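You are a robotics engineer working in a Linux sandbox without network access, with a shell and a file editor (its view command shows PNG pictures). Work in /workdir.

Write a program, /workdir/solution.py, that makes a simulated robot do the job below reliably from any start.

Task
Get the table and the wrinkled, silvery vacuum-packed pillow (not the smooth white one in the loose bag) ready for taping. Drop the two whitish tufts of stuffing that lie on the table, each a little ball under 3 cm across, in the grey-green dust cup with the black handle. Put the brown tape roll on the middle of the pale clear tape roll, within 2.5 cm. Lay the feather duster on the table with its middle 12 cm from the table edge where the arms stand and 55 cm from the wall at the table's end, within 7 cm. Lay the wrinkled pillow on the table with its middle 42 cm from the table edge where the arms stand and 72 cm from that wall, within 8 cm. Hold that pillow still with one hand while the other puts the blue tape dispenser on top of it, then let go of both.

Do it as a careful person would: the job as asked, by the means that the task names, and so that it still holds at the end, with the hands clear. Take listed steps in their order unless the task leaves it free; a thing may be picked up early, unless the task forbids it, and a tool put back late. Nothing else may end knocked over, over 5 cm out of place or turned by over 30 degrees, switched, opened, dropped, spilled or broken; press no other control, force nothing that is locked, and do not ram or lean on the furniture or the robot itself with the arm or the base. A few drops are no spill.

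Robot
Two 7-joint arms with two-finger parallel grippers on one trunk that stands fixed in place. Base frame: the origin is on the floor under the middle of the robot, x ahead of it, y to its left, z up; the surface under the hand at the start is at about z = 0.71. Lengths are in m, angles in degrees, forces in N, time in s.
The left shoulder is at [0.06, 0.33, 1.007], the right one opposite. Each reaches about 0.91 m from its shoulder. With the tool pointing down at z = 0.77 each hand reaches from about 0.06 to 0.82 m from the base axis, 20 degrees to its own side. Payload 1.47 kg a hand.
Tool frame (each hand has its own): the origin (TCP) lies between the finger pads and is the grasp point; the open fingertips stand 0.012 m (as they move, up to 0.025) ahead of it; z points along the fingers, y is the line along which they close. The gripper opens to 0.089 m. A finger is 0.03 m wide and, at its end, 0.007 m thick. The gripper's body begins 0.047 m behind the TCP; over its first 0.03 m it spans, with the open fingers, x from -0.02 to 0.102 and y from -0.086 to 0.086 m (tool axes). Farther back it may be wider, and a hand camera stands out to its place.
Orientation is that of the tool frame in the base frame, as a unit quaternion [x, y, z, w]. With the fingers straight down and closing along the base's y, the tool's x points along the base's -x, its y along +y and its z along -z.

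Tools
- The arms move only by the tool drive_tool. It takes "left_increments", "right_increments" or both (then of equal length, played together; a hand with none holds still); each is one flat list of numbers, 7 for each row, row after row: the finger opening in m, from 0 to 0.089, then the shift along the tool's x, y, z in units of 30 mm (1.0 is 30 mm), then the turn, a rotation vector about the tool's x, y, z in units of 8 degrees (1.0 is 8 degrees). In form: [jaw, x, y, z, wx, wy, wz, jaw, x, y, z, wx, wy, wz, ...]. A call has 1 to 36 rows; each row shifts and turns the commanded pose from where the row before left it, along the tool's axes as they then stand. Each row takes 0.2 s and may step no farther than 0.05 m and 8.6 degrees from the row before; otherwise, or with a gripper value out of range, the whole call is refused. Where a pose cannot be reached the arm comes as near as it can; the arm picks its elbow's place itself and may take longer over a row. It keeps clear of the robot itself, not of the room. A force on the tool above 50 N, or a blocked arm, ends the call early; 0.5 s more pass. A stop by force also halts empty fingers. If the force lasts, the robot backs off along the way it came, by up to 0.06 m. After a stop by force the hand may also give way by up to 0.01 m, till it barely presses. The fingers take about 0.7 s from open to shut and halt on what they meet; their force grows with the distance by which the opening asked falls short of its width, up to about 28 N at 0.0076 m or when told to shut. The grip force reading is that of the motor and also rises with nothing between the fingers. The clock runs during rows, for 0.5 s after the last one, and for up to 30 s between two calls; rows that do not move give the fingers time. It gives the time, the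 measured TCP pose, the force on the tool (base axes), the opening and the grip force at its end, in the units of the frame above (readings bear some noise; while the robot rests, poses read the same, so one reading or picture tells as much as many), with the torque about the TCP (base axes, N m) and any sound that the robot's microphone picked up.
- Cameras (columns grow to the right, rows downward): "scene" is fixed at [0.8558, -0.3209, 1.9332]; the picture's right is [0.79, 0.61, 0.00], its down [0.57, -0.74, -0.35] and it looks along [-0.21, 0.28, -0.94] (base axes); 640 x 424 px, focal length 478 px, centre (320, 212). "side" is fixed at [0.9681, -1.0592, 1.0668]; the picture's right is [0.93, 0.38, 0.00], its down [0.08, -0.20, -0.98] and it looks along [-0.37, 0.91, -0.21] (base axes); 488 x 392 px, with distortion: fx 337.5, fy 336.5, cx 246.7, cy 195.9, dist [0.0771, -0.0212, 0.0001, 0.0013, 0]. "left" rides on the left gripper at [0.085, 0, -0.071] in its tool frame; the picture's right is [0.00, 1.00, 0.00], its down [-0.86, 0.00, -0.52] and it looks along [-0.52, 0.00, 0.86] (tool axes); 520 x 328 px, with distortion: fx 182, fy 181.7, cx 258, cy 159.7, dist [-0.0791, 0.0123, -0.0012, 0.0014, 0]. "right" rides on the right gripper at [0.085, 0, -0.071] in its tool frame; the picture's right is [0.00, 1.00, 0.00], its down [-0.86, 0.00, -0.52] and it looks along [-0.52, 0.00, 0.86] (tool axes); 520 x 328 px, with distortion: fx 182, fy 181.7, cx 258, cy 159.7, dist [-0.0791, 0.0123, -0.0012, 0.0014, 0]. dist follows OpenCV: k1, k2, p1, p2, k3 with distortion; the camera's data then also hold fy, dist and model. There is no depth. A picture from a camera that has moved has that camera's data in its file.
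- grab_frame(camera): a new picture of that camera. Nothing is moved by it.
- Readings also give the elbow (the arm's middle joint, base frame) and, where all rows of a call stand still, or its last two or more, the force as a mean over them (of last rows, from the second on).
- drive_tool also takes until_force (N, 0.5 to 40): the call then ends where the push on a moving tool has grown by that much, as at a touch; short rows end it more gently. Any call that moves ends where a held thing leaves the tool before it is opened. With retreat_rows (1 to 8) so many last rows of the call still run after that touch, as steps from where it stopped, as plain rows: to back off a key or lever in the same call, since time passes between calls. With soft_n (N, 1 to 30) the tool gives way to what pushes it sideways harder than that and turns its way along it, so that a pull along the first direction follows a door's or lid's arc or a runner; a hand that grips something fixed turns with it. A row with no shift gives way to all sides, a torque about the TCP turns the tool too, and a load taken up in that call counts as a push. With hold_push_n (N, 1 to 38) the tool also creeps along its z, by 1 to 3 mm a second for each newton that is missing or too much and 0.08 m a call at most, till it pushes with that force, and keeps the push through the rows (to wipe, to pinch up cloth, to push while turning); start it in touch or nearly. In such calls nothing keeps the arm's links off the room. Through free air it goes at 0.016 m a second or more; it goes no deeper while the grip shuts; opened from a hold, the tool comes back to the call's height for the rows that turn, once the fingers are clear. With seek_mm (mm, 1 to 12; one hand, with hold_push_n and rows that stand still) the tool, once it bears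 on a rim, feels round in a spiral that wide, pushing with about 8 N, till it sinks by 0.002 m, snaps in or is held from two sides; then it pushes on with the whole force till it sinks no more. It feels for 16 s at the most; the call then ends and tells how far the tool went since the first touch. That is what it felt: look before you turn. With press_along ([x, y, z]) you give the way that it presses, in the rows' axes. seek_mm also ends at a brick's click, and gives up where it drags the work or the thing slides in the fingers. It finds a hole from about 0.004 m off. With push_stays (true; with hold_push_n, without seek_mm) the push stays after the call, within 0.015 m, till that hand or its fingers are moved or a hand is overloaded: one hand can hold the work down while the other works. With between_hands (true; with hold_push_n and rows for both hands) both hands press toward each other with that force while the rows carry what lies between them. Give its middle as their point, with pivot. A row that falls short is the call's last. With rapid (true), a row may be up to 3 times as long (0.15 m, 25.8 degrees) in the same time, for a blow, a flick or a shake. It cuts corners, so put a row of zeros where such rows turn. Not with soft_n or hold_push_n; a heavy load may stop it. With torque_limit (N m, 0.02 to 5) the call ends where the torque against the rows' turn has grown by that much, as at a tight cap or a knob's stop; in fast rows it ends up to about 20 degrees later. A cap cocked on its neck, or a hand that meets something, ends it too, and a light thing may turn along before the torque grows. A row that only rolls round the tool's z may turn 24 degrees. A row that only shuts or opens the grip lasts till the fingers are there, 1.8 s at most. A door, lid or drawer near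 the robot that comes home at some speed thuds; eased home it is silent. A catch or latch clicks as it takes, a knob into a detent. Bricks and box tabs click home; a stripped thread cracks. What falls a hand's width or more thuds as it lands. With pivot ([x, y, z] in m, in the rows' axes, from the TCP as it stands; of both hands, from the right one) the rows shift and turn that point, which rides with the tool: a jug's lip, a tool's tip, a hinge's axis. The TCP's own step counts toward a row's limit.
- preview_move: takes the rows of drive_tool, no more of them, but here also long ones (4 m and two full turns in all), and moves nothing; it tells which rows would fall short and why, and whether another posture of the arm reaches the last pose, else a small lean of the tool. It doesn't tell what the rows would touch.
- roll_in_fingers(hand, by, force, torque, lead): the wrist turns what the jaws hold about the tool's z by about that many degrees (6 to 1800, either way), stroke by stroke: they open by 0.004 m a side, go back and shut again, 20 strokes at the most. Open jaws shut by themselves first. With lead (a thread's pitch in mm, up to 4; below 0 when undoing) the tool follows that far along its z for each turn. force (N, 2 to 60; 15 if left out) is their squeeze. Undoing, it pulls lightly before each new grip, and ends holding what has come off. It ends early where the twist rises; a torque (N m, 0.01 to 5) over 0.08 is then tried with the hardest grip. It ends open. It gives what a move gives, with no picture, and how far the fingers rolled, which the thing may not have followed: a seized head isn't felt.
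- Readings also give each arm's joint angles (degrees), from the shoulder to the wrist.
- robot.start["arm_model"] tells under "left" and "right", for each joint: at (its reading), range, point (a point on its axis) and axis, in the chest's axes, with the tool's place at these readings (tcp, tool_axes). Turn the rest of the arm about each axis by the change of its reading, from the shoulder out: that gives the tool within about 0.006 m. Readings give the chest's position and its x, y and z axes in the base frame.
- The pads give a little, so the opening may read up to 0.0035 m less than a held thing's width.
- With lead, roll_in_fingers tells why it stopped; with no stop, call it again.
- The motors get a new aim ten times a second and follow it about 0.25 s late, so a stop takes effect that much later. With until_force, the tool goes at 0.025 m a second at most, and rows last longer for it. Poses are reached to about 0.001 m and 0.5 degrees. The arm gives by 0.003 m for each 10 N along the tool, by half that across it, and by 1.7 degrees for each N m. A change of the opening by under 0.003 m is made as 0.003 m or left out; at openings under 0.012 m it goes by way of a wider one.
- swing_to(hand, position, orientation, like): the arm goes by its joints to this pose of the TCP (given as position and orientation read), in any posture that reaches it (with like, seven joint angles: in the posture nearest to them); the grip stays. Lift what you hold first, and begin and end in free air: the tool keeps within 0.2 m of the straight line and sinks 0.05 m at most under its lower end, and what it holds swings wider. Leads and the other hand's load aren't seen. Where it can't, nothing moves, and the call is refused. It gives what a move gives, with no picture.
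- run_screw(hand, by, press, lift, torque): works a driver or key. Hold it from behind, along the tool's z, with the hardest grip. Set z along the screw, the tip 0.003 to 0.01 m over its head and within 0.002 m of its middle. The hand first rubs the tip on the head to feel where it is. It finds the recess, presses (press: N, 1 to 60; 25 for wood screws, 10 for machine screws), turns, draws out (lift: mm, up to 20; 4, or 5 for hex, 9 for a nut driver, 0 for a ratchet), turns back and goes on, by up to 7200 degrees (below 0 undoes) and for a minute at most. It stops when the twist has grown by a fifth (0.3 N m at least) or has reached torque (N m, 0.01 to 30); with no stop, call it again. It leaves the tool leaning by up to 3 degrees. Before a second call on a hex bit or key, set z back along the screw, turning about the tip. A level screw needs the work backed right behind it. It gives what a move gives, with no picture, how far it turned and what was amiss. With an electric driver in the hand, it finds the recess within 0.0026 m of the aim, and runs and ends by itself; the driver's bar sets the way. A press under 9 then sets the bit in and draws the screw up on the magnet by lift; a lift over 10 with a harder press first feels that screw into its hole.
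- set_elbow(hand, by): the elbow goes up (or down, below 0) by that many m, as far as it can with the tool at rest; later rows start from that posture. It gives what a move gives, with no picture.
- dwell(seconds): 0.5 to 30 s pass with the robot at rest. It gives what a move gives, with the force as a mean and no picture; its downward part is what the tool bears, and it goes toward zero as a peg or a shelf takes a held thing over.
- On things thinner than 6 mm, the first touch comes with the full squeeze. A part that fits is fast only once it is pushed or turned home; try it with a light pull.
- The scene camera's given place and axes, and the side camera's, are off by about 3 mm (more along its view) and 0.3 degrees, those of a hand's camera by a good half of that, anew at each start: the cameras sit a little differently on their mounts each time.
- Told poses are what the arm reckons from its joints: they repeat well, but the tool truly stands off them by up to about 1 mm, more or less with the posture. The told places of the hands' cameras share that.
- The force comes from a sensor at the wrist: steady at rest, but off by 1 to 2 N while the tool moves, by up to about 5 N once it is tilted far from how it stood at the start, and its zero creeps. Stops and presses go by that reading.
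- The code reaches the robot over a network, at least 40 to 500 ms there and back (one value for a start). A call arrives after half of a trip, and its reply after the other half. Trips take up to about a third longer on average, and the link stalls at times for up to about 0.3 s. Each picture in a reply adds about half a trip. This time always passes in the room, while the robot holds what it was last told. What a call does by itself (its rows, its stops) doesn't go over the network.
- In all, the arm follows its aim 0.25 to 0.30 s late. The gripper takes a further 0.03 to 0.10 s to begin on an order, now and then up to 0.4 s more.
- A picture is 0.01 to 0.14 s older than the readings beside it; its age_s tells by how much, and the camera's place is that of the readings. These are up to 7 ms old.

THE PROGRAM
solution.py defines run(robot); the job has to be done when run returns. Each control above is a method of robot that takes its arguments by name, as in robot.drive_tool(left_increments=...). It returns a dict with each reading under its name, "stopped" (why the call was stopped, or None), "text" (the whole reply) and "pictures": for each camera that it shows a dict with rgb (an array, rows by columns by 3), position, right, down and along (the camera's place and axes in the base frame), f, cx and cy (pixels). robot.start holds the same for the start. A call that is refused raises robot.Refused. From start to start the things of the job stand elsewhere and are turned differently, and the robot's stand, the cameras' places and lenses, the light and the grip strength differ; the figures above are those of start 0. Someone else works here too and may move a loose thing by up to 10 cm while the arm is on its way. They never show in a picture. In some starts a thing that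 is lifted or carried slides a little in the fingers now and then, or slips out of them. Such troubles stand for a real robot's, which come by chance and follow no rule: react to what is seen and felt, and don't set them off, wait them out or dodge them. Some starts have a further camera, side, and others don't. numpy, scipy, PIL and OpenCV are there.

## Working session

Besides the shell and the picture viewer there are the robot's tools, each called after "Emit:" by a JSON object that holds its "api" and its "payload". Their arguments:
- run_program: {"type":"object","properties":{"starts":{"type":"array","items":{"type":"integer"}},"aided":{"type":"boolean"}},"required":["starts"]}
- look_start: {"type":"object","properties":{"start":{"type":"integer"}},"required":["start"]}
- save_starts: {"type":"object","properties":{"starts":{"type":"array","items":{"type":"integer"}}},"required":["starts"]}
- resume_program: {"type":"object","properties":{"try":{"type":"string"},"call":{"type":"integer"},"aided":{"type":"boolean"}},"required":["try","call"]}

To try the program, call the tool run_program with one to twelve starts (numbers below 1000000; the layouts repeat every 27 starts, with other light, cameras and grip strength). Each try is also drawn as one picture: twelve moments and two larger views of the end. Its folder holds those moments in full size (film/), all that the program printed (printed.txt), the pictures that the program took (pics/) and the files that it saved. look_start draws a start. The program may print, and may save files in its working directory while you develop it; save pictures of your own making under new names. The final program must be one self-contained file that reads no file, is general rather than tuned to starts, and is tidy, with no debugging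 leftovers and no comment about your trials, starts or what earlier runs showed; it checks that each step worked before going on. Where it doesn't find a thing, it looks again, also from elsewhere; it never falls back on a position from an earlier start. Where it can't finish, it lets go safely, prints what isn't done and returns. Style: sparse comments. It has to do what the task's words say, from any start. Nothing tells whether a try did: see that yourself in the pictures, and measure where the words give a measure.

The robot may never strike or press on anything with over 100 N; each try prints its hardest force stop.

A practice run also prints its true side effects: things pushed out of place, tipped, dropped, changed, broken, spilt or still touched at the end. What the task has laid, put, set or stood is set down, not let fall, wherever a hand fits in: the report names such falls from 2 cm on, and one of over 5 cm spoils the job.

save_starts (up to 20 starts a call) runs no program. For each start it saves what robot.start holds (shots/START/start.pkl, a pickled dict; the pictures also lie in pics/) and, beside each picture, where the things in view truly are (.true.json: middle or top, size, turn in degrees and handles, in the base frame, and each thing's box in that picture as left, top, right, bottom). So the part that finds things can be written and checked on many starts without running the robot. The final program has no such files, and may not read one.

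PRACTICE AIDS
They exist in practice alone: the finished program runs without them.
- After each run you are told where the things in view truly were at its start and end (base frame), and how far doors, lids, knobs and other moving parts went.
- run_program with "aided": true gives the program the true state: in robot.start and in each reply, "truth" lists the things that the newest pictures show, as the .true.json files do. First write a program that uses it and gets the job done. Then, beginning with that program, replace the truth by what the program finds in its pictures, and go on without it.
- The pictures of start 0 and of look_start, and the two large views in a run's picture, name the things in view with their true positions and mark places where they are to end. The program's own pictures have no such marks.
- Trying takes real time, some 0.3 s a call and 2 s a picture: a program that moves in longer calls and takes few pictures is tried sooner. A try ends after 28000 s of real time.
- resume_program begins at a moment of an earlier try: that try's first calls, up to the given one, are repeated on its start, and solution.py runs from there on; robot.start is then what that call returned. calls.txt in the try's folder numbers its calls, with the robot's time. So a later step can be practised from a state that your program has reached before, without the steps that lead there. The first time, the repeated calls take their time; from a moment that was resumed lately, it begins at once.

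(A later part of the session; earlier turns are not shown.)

View /workdir/runs/047_start101/film.png

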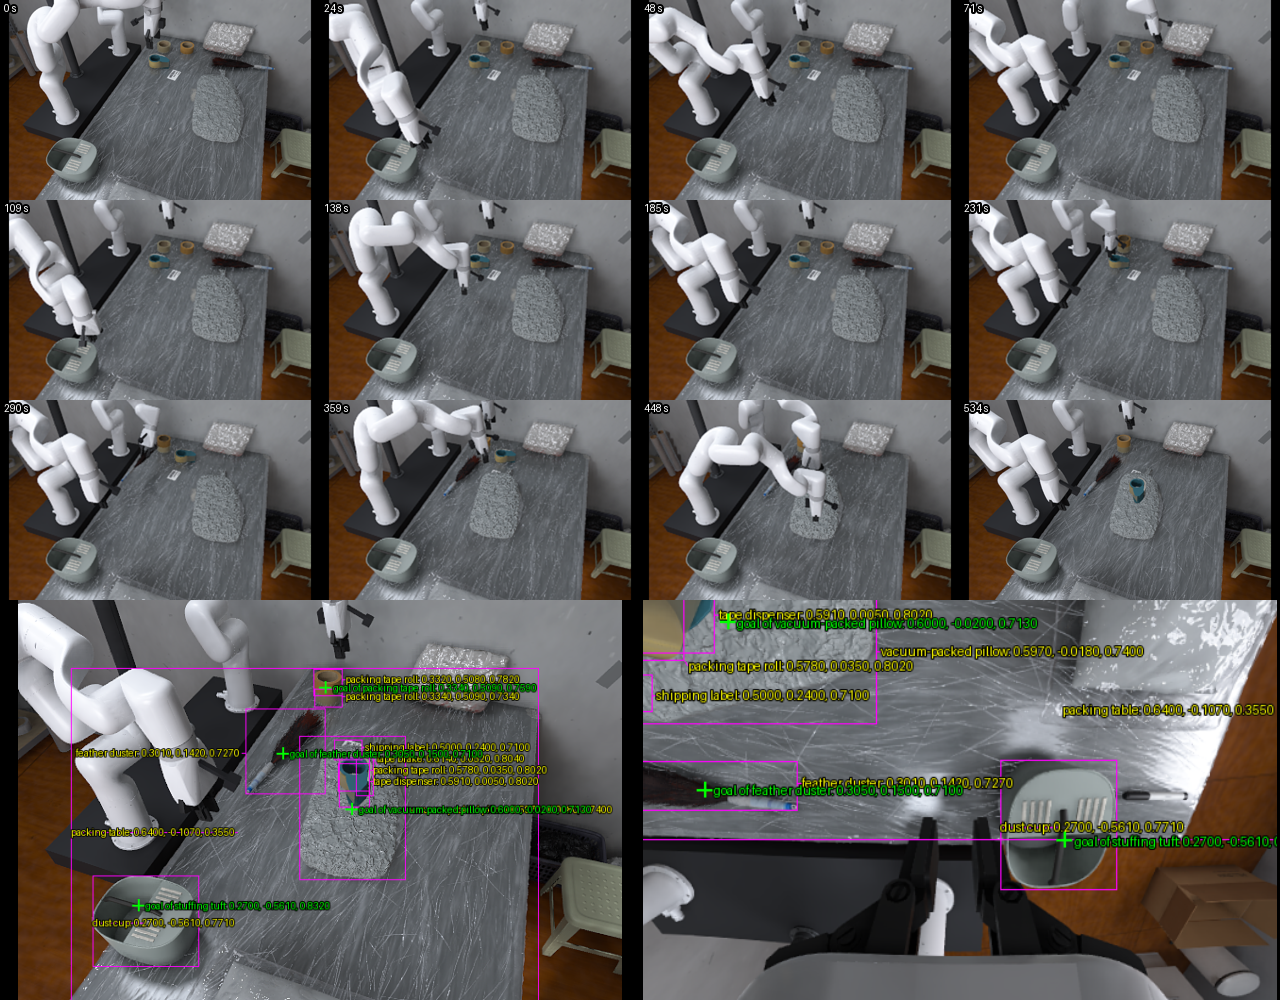

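View /workdir/runs/047_start102/film.png

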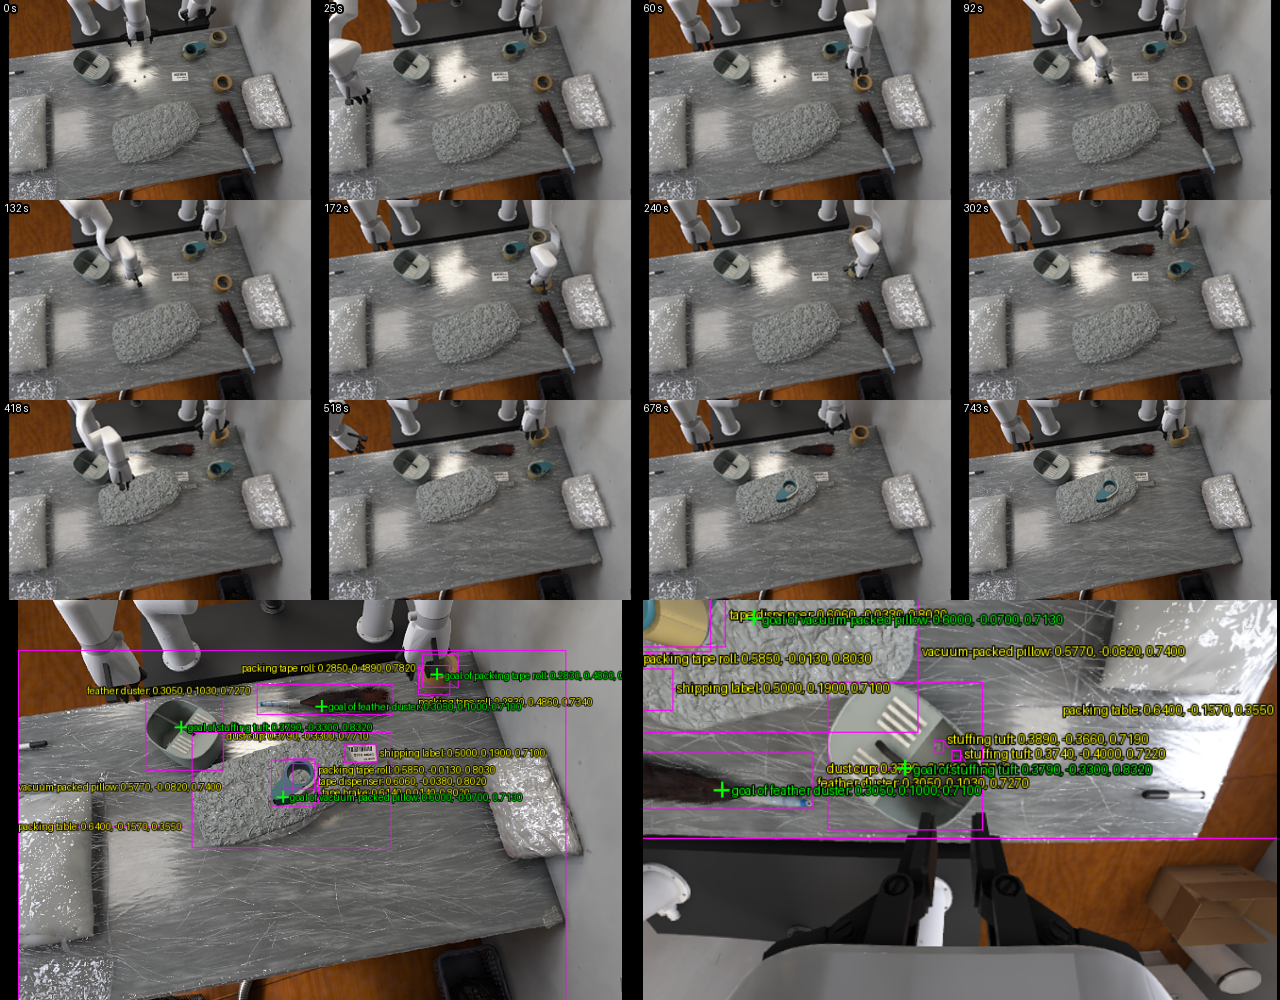

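```bash
cd /workdir && ls runs/047_start101/pics | grep png | tr '\n' ' '; echo; cat runs/047_start101/calls.txt | tr '\n' ';' | cut -c1-7000
```

```text
000_left.png 000_right.png 000_scene.png 000_side.png 008_right.png 010_right.png 016_right.png 020_right.png 022_right.png 025_right.png 027_right.png 031_right.png 034_right.png 036_right.png 041_right.png 047_left.png 052_left.png 054_left.png 057_left.png 059_left.png 062_left.png 066_right.png 080_right.png 091_right.png 096_right.png 112_right.png 121_right.png 125_left.png 132_left.png 143_left.png 147_left.png 149_left.png 153_left.png 161_left.png 173_left.png 182_left.png 194_left.png 197_left.png 199_left.png 220_right.png 222_right.png 224_right.png 227_right.png 247_left.png 252_left.png 254_left.png 260_left.png 262_left.png 268_left.png 286_left.png 288_left.png 292_left.png 298_left.png 310_left.png 312_left.png 318_right.png 320_right.png 322_right.png 325_right.png 332_left.png 334_left.png 
1 1.5 s drive_tool;2 3.3 s swing_to;3 5.4 s drive_tool;4 9.3 s swing_to;5 10.5 s drive_tool;6 10.8 s grab_frame;7 13.2 s drive_tool;8 13.5 s grab_frame;9 14.9 s swing_to;10 16.6 s drive_tool;11 17.8 s swing_to;12 19.6 s drive_tool;13 19.9 s grab_frame;14 21.2 s swing_to;15 24.2 s drive_tool;16 24.5 s grab_frame;17 27.2 s drive_tool;18 27.5 s grab_frame;19 30.7 s drive_tool;20 31.0 s grab_frame;21 33.9 s drive_tool;22 34.1 s grab_frame;23 36.5 s swing_to;24 39.4 s drive_tool;25 39.6 s grab_frame;26 42.5 s drive_tool;27 42.8 s grab_frame;28 44.8 s drive_tool;29 45.1 s grab_frame;30 47.0 s drive_tool;31 48.3 s swing_to;32 49.5 s drive_tool;33 49.7 s grab_frame;34 51.2 s drive_tool;35 52.5 s swing_to;36 53.5 s drive_tool;37 54.7 s drive_tool;38 54.9 s grab_frame;39 57.0 s drive_tool;40 58.3 s swing_to;41 59.5 s drive_tool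;42 59.8 s grab_frame;43 62.6 s drive_tool;44 62.9 s grab_frame;45 65.1 s drive_tool;46 65.3 s grab_frame;47 67.7 s drive_tool;48 67.9 s grab_frame;49 71.0 s drive_tool;50 71.2 s grab_frame;51 73.4 s drive_tool;52 85.9 s drive_tool;53 86.1 s grab_frame;54 88.5 s swing_to;55 90.1 s drive_tool;56 95.5 s drive_tool;57 97.3 s drive_tool;58 99.0 s drive_tool;59 100.9 s drive_tool;60 102.4 s drive_tool;61 108.8 s drive_tool;62 111.0 s swing_to;63 114.1 s drive_tool;64 114.4 s grab_frame;65 116.1 s swing_to;66 118.0 s drive_tool;67 123.0 s drive_tool;68 124.4 s drive_tool;69 126.6 s drive_tool;70 128.5 s drive_tool;71 130.5 s drive_tool;72 130.7 s grab_frame;73 133.7 s drive_tool;74 134.9 s swing_to;75 138.4 s drive_tool;76 138.7 s grab_frame;77 140.6 s drive_tool;78 146.0 s drive_tool;79 147.9 s drive_tool;80 149.6 s drive_tool;81 151.5 s drive_tool;82 152.9 s swing_to;83 154.2 s drive_tool;84 158.4 s drive_tool;85 159.7 s swing_to;86 162.3 s drive_tool;87 163.5 s swing_to;88 165.7 s drive_tool;89 166.0 s grab_frame;90 167.5 s swing_to;91 168.5 s drive_tool;92 173.4 s drive_tool;93 174.8 s drive_tool;94 176.6 s drive_tool;95 178.4 s drive_tool;96 180.5 s drive_tool;97 180.8 s grab_frame;98 184.7 s drive_tool;99 187.4 s drive_tool;100 187.7 s grab_frame;101 188.9 s drive_tool;102 193.7 s drive_tool;103 195.7 s drive_tool;104 197.2 s drive_tool;105 200.9 s drive_tool;106 201.1 s grab_frame;107 202.8 s drive_tool;108 203.9 s drive_tool;109 205.7 s drive_tool;110 207.1 s drive_tool;111 210.0 s drive_tool;112 211.4 s drive_tool;113 213.2 s drive_tool;114 215.2 s drive_tool;115 216.6 s drive_tool;116 216.9 s grab_frame;117 218.2 s swing_to;118 220.3 s drive_tool;119 220.6 s grab_frame;120 223.0 s drive_tool;121 223.2 s grab_frame;122 226.9 s drive_tool;123 228.2 s swing_to;124 229.3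 s drive_tool;125 229.6 s grab_frame;126 231.0 s drive_tool;127 235.8 s drive_tool;128 237.9 s drive_tool;129 240.1 s drive_tool;130 244.5 s drive_tool;131 244.7 s grab_frame;132 245.9 s drive_tool;133 251.8 s drive_tool;134 253.2 s drive_tool;135 256.0 s drive_tool;136 257.4 s drive_tool;137 258.6 s drive_tool;138 260.8 s drive_tool;139 262.8 s drive_tool;140 264.9 s drive_tool;141 268.7 s drive_tool;142 268.9 s grab_frame;143 270.4 s drive_tool;144 275.0 s drive_tool;145 277.5 s drive_tool;146 278.9 s drive_tool;147 282.8 s drive_tool;148 284.1 s swing_to;149 288.3 s drive_tool;150 288.6 s grab_frame;151 289.9 s swing_to;152 290.9 s drive_tool;153 296.7 s drive_tool;154 298.1 s drive_tool;155 300.5 s drive_tool;156 301.9 s drive_tool;157 303.9 s drive_tool;158 305.9 s drive_tool;159 307.8 s drive_tool;160 308.0 s grab_frame;161 309.4 s swing_to;162 311.0 s drive_tool;163 311.2 s grab_frame;164 316.1 s drive_tool;165 316.4 s grab_frame;166 319.2 s drive_tool;167 322.7 s drive_tool;168 324.2 s swing_to;169 326.1 s drive_tool;170 327.2 s drive_tool;171 329.5 s drive_tool;172 330.8 s drive_tool;173 333.4 s drive_tool;174 334.8 s drive_tool;175 336.2 s drive_tool;176 337.6 s drive_tool;177 339.0 s drive_tool;178 340.3 s drive_tool;179 341.8 s drive_tool;180 343.1 s drive_tool;181 348.0 s drive_tool;182 349.6 s drive_tool;183 351.6 s drive_tool;184 351.9 s grab_frame;185 353.6 s drive_tool;186 353.9 s grab_frame;187 356.3 s drive_tool;188 356.6 s grab_frame;189 358.5 s drive_tool;190 358.8 s grab_frame;191 362.0 s drive_tool;192 362.9 s drive_tool;193 365.1 s drive_tool;194 366.6 s drive_tool;195 369.2 s drive_tool;196 370.6 s drive_tool;197 372.0 s drive_tool;198 373.4 s drive_tool;199 374.8 s drive_tool;200 376.1 s drive_tool;201 377.5 s drive_tool;202 378.9 s drive_tool;203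 380.2 s drive_tool;204 381.6 s drive_tool;205 383.0 s drive_tool;206 384.4 s drive_tool;207 390.8 s drive_tool;208 393.1 s drive_tool;209 393.4 s grab_frame;210 396.2 s drive_tool;211 397.4 s swing_to;212 399.3 s drive_tool;213 399.6 s grab_frame;214 402.9 s drive_tool;215 403.2 s grab_frame;216 405.6 s drive_tool;217 407.6 s swing_to;218 409.1 s drive_tool;219 410.2 s swing_to;220 411.2 s drive_tool;221 411.4 s grab_frame;222 415.5 s drive_tool;223 415.8 s grab_frame;224 417.8 s drive_tool;225 423.5 s drive_tool;226 425.7 s drive_tool;227 427.1 s drive_tool;228 427.4 s grab_frame;229 433.2 s drive_tool;230 434.2 s drive_tool;231 435.6 s drive_tool;232 437.0 s drive_tool;233 439.7 s drive_tool;234 441.2 s drive_tool;235 443.0 s drive_tool;236 445.2 s drive_tool;237 447.8 s drive_tool;238 449.9 s drive_tool;239 451.2 s drive_tool;240 452.4 s drive_tool;241 456.3 s drive_tool;242 457.6 s swing_to;243 458.6 s drive_tool;244 460.1 s drive_tool;245 460.3 s grab_frame;246 461.9 s drive_tool;247 462.2 s grab_frame;248 466.7 s drive_tool;249 468.0 s swing_to;250 469.8 s drive_tool;251 470.1 s grab_frame;252 471.5 s swing_to;253 473.5 s drive_tool;254 474.8 s swing_to;255 476.2 s drive_tool;256 476.4 s grab_frame;257 478.3 s drive_tool;258 479.5 s swing_to;259 480.9 s drive_tool;260 482.0 s swing_to;261 483.4 s drive_tool;262 484.7 s swing_to;263 486.0 s drive_tool;264 487.2 s swing_to;265 488.6 s drive_tool;266 489.8 s swing_to;267 490.8 s drive_tool;268 491.0 s grab_frame;269 493.4 s drive_tool;270 493.6 s grab_frame;271 497.7 s drive_tool;272 499.2 s swing_to;273 500.7 s drive_tool;274 504.0 s drive_tool;275 504.2 s grab_frame;276 506.0 s drive_tool;277 506.2 s grab_frame;278 509.4 s drive_tool;279 509.7 s grab_frame;280 511.3 s swing_to;281 513.0 s drive_tool;282 513.3 s grab_frame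;283 516.6 s drive_tool;284 518.0 s swing_to;285 519.4 s drive_tool;286 520.8 s swing_to;287 524.4 s drive_tool;288 524.7 s grab_frame;289 526.4 s drive_tool;290 526.6 s grab_frame;291 528.4 s swing_to;292 529.4 s drive_tool;293 531.1 s drive_tool;294 534.4 s drive_tool;
```

```bash
cd /workdir && python3 -c "
from PIL import Image, ImageDraw
names=['066','080','091','096','112','121']
W=Image.new('RGB',(520*3,328*2))
for i,n in enumerate(names):
    im=Image.open(f'runs/047_start101/pics/{n}_right.png').convert('RGB'); ImageDraw.Draw(im).text((5,5),n,fill=(255,255,0))
    W.paste(im,(520*(i%3),328*(i//3)))
W.save('/tmp/s101.png')
"; ls dev; ls keep
```

```text
build.sh
clutter.npy
dig.sh
e1.py
e2.py
e3.py
e4.py
e5.py
e6.py
e7.py
e7m.py
e8.py
explib.py
load.py
montage.py
pic.py
show.py
sim.py
slip.py
sub.py
survey_exp.py
t_a.py
t_disp.py
t_fing.py
t_gain.py
t_ortho.py
t_perview.py
t_plan.py
t_reg.py
t_rolls.py
t_shapes.py
t_stereo.py
t_table.py
t_tuft.py
t_tuft2.py
t_tuftclose.py
t_tuftcrop.py
t_tuftprof.py
t_tuftvar.py
t_tuftview.py
t_warm.py
trace.py
vis.py
v1.py
v2_trace.py
v3_trace.py
v4_trace.py
v5_clean.py
v6_clean.py
```

View /tmp/s101.png

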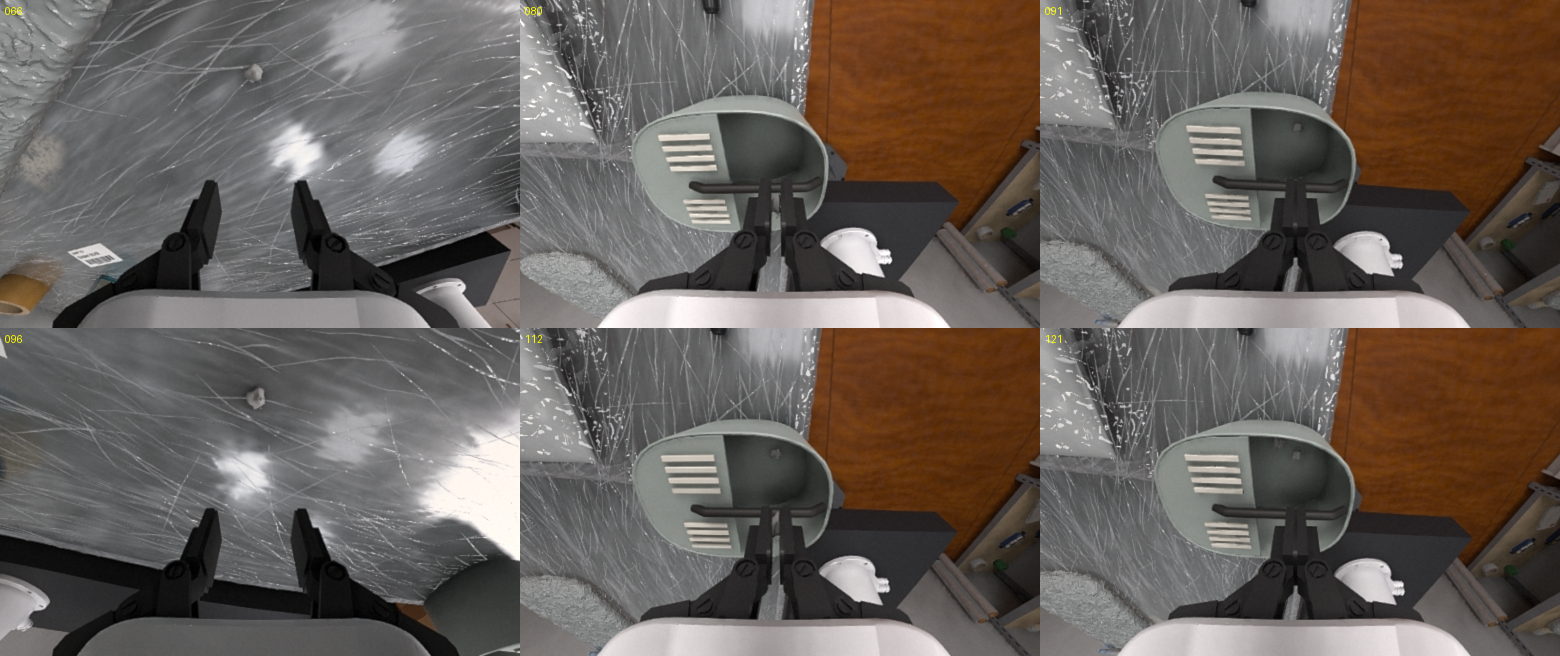

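```bash
cd /workdir && python3 -c "
from PIL import Image
import numpy as np
W=Image.new('RGB',(1200,480))
for i,n in enumerate(['091','121']):
    im=Image.open(f'runs/047_start101/pics/{n}_right.png').convert('RGB').crop((205,95,305,175)).resize((600,480),Image.BICUBIC)
    a=np.clip(np.asarray(im).astype(float)*2.0,0,255).astype('uint8')
    W.paste(Image.fromarray(a),(600*i,0))
W.save('/tmp/s101z.png')
"; ls runs/047_start102/pics | grep png | tr '\n' ' '; echo; sed -n 170,460p runs/047_start102/calls.txt | awk '{printf "%s:%s%s ", $1, int($2), substr($4,1,1)}'
```

```text
000_left.png 000_right.png 000_scene.png 000_side.png 007_right.png 010_right.png 016_right.png 019_right.png 022_right.png 024_right.png 026_right.png 030_right.png 032_right.png 035_right.png 039_right.png 045_left.png 050_left.png 052_left.png 055_left.png 057_left.png 060_left.png 066_right.png 078_right.png 087_right.png 089_right.png 100_right.png 108_right.png 115_left.png 118_left.png 120_left.png 130_left.png 141_left.png 143_left.png 147_right.png 155_left.png 158_left.png 165_left.png 176_left.png 186_left.png 200_left.png 203_left.png 208_right.png 212_left.png 221_left.png 246_right.png 248_right.png 250_right.png 252_right.png 254_right.png 256_right.png 259_right.png 261_right.png 268_right.png 273_right.png 278_right.png 280_right.png 282_right.png 284_right.png 286_right.png 288_right.png 291_right.png 293_right.png 295_right.png 299_left.png 301_left.png 303_left.png 305_left.png 307_left.png 310_left.png 330_right.png 332_right.png 334_right.png 336_right.png 338_right.png 340_right.png 343_right.png 345_right.png 351_right.png 355_right.png 360_right.png 363_right.png 366_right.png 368_right.png 370_right.png 372_right.png 374_right.png 376_right.png 378_right.png 384_left.png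 388_left.png 390_left.png 392_left.png 394_left.png 396_left.png 418_left.png 424_left.png 443_left.png 445_left.png 453_left.png 460_left.png 473_left.png 476_left.png 483_right.png 485_right.png 487_right.png 490_right.png 492_right.png 495_right.png 497_right.png 499_right.png 504_left.png 506_left.png 
170:296g 171:302d 172:303s 173:304d 174:305g 175:306s 176:308d 177:309d 178:309g 179:311d 180:312s 181:314d 182:315s 183:316d 184:318s 185:318d 186:319g 187:321d 188:322s 189:323d 190:325s 191:326d 192:327s 193:332d 194:334d 195:336d 196:337d 197:340d 198:341d 199:342d 200:344d 201:345d 202:347d 203:348d 204:349d 205:354d 206:355s 207:357d 208:359d 209:359g 210:361d 211:361g 212:364d 213:364g 214:365d 215:366g 216:369d 217:369g 218:372d 219:372g 220:374d 221:375g 222:378d 223:378g 224:383d 225:384s 226:385d 227:387d 228:388s 229:392d 230:392g 231:394d 232:395s 233:396d 234:396g 235:397s 236:399d 237:400s 238:402d 239:402g 240:405d 241:405g 242:407d 243:407g 244:409d 245:409g 246:412d 247:412g 248:415d 249:415g 250:418d 251:418g 252:420d 253:420g 254:422d 255:422g 256:424s 257:425d 258:427d 259:427g 260:430d 261:430g 262:433d 263:433g 264:436d 265:436g 266:438d 267:438g 268:441d 269:441g 270:443d 271:447s 272:451d 273:453s 274:454d 275:456d 276:457d 277:460d 278:461d 279:462d 280:464d 281:465d 282:467d 283:468d 284:469d 285:471d 286:472d 287:474d 288:474g 289:476d 290:476g 291:478d 292:478g 293:480d 294:480g 295:483d 296:484g 297:487d 298:487g 299:490d 300:490g 301:494d 302:494g 303:498d 304:500s 305:501d 306:502s 307:508d 308:508g 309:510d 310:511s 311:512d 312:512g 313:515d 314:516s 315:517d 316:518g 317:520s 318:523d 319:523g 320:524s 321:527d 322:527g 323:529d 324:529g 325:531d 326:531g 327:534d 328:535g 329:537d 330:537g 331:539d 332:539g 333:542d 334:542g 335:543s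 336:544d 337:546s 338:547d 339:547g 340:549d 341:550s 342:552d 343:552g 344:554d 345:555g 346:557d 347:557g 348:560d 349:560g 350:563d 351:563g 352:565d 353:569s 354:573d 355:574d 356:576d 357:577d 358:580d 359:581d 360:583d 361:584d 362:585d 363:587d 364:588d 365:589d 366:591d 367:592d 368:593d 369:595d 370:601d 371:604d 372:604g 373:605d 374:610d 375:612d 376:613d 377:613g 378:618d 379:620s 380:623d 381:625s 382:626d 383:627d 384:628d 385:631d 386:632d 387:634d 388:636d 389:638d 390:640d 391:642d 392:643d 393:648d 394:649d 395:650g 396:651d 397:651g 398:655d 399:656s 400:658d 401:659s 402:660d 403:661s 404:663d 405:663g 406:664s 407:666d 408:667s 409:669d 410:670s 411:671d 412:671g 413:672d 414:673s 415:675d 416:676s 417:677d 418:678s 419:680d 420:681s 421:682d 422:683s 423:684d 424:685g 425:686s 426:687d 427:687g 428:691d 429:693s 430:694d 431:695s 432:696d 433:700d 434:700g 435:702d 436:702g 437:704d 438:704g 439:707s 440:708d 441:708g 442:711d 443:711g 444:714d 445:715g 446:717d 447:717g 448:721d 449:721g 450:725d 451:727s 452:728d 453:732d 454:732g 455:734d 456:734g 457:736s 458:737d 459:738d 460:742d 
```

View /tmp/s101z.png

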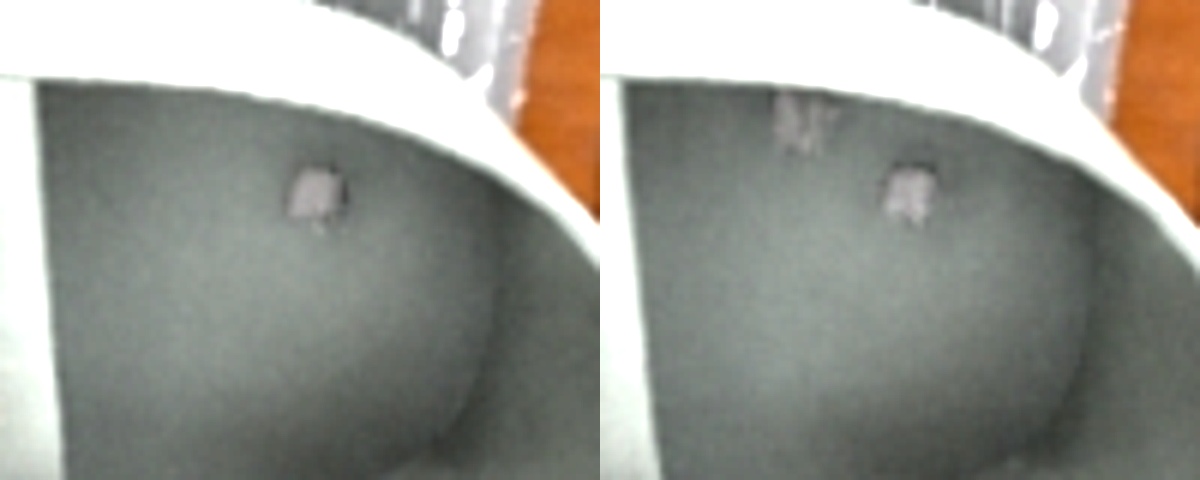

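```bash
cd /workdir; python3 -c "
from PIL import Image, ImageDraw
names=['246','248','250','252','254','256','259','261','330','332','334','336','338','340','343','345']
W=Image.new('RGB',(390*4,246*4))
for i,n in enumerate(names):
    im=Image.open(f'runs/047_start102/pics/{n}_right.png').convert('RGB').resize((390,246)); ImageDraw.Draw(im).text((5,5),n,fill=(255,255,0))
    W.paste(im,(390*(i%4),246*(i//4)))
W.save('/tmp/s102.png')
"; grep -n "def lay_pillow" -A75 solution.py | head -150
```

```text
1557:    def lay_pillow(self):
1558-        for _ in range(3):
1559-            self.room.fresh.clear()
1560-            pillow = self.known(PILLOW)
1561-            if distance(pillow.place, self.room.table.spot(*PILLOW_GOAL)) > 0.03:
1562-                self.check_around(self.pillow_track(NOTHING, 0)[2] - [0, 0, 0, PILLOW.top])
1563-            self.clear_the_way()
1564-            riders = [thing.shape for thing in self.room.riders()]
1565-            place = self.pillow_track(self.room.obstacles(PILLOW, *riders), 0.05)[0]
1566-            pull = place - pillow.place
1567-            if np.linalg.norm(pull) < 0.02 and self.lies_right(PILLOW):
1568-                return
1569-            # Drawn by a point ahead of its middle, the pillow follows without turning.
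1570-            way = heading(bearing(pull) - pillow.yaw)
1571-            spots = [(abs(ahead - 0.04) / 3, pillow.point(ahead * way))
1572-                     for ahead in (0.02, 0.04, 0.06, 0.075, 0.13, 0.16) if abs(ahead * way[1]) < 0.076]
1573-            hand, pose = self.pressing_pose(self.hands, spots, 0.08)
1574-            self.press_pillow(hand, pose, 0.08, 5)
1575-            lean = min(pose[4], 12)
1576-            change = [*pull, tool_height(0, lean) - tool_height(0, pose[4]), 0, lean - pose[4]]
1577-            hand.drive(between(hand.pose, hand.pose + change, 0.012))
1578-            pillow.place = place
1579-            self.room.doubt(PILLOW, *riders)
1580-            hand.move(raised(hand.pose, 0.08), step=0.02)
1581-            hand.pressing = False
1582-
1583-    def pillow_loaded(self):
1584-        dispenser, pillow = self.known(DISPENSER), self.known(PILLOW)
1585-        along, across = np.abs(turned(dispenser.place - pillow.place, -pillow.yaw))
1586-        return dispenser.base > 0.02 and along < 0.17 and across < 0.07
1587-
1588-    def load_pillow(self):
1589-        holder, hand = self.right, self.left
1590-        if not self.lies_right(PILLOW):
1591-            return self.lay_pillow()
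1592-        pillow = self.known(PILLOW)
1593-        spots = [(abs(u + 0.16), pillow.point((u, 0))) for u in (-0.15, -0.16, -0.17)]
1594-        free = self.press_pillow(*self.pressing_pose([holder], spots, 0.04), 0.04, 8.5)
1595-        holder.set_jaw(0.0)
1596-        self.pick(hand, DISPENSER)
1597-        self.observe(hand)
1598-        if not (holder.pressing and holder.press(free + 4)):
1599-            raise Failed("the pillow is not held")
1600-        options = [(abs(by) / 12000 + np.hypot(u - 0.03, v),
1601-                    hand.load.pose(pillow.point((u, v)), hand.pose[3] + hand.load.turn + by, 0.061))
1602-                   for by in range(-180, 180, 15) for u in (0.03, 0.06) for v in (0, 0.02)]
1603-        obstacles = np.r_[self.room.obstacles(PILLOW), self.pressing_hands()]
1604-        pose = self.room.choose(hand, options, DISPENSER.jaw, obstacles, hand.load)[1]
1605-        if pose is None:
1606-            raise Failed("there is no room over the pillow")
1607-        self.hover(hand, pose, 0.028)
1608-        self.put(hand, pose)
1609-        self.park(holder)
1610-        self.room.doubt(DISPENSER)
1611-
1612-    def attempt(self, step, done, tries):
1613-        """Repeats a step until its check passes; False if it never does."""
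1614-        for left in reversed(range(tries + 1)):
1615-            try:
1616-                if done():
1617-                    return True
1618-                if left:
1619-                    step()
1620-            except self.troubles as trouble:
1621-                print(f"Trouble: {trouble}")
1622-                self.recover(trouble)
1623-        return False
1624-
1625-    def work(self):
1626-        """Does all steps, looks everything over once more, and returns what is not done."""
1627-        steps = {"both tufts in the dust cup": (self.drop_tufts, lambda: not self.tufts_left),
1628-                 "the dust cup back in its place": (lambda: self.slide_cup(-self.cup_shift),
1629-                                                    lambda: np.hypot(*self.cup_shift) < 0.008),
1630-                 "the brown roll on the pale roll": (self.stack_rolls, self.rolls_stacked),
1631-                 "the feather duster in its place": (self.lay_duster, lambda: self.lies_right(DUSTER)),
1632-                 "the wrinkled pillow in its place": (self.lay_pillow, lambda: self.lies_right(PILLOW)),
```

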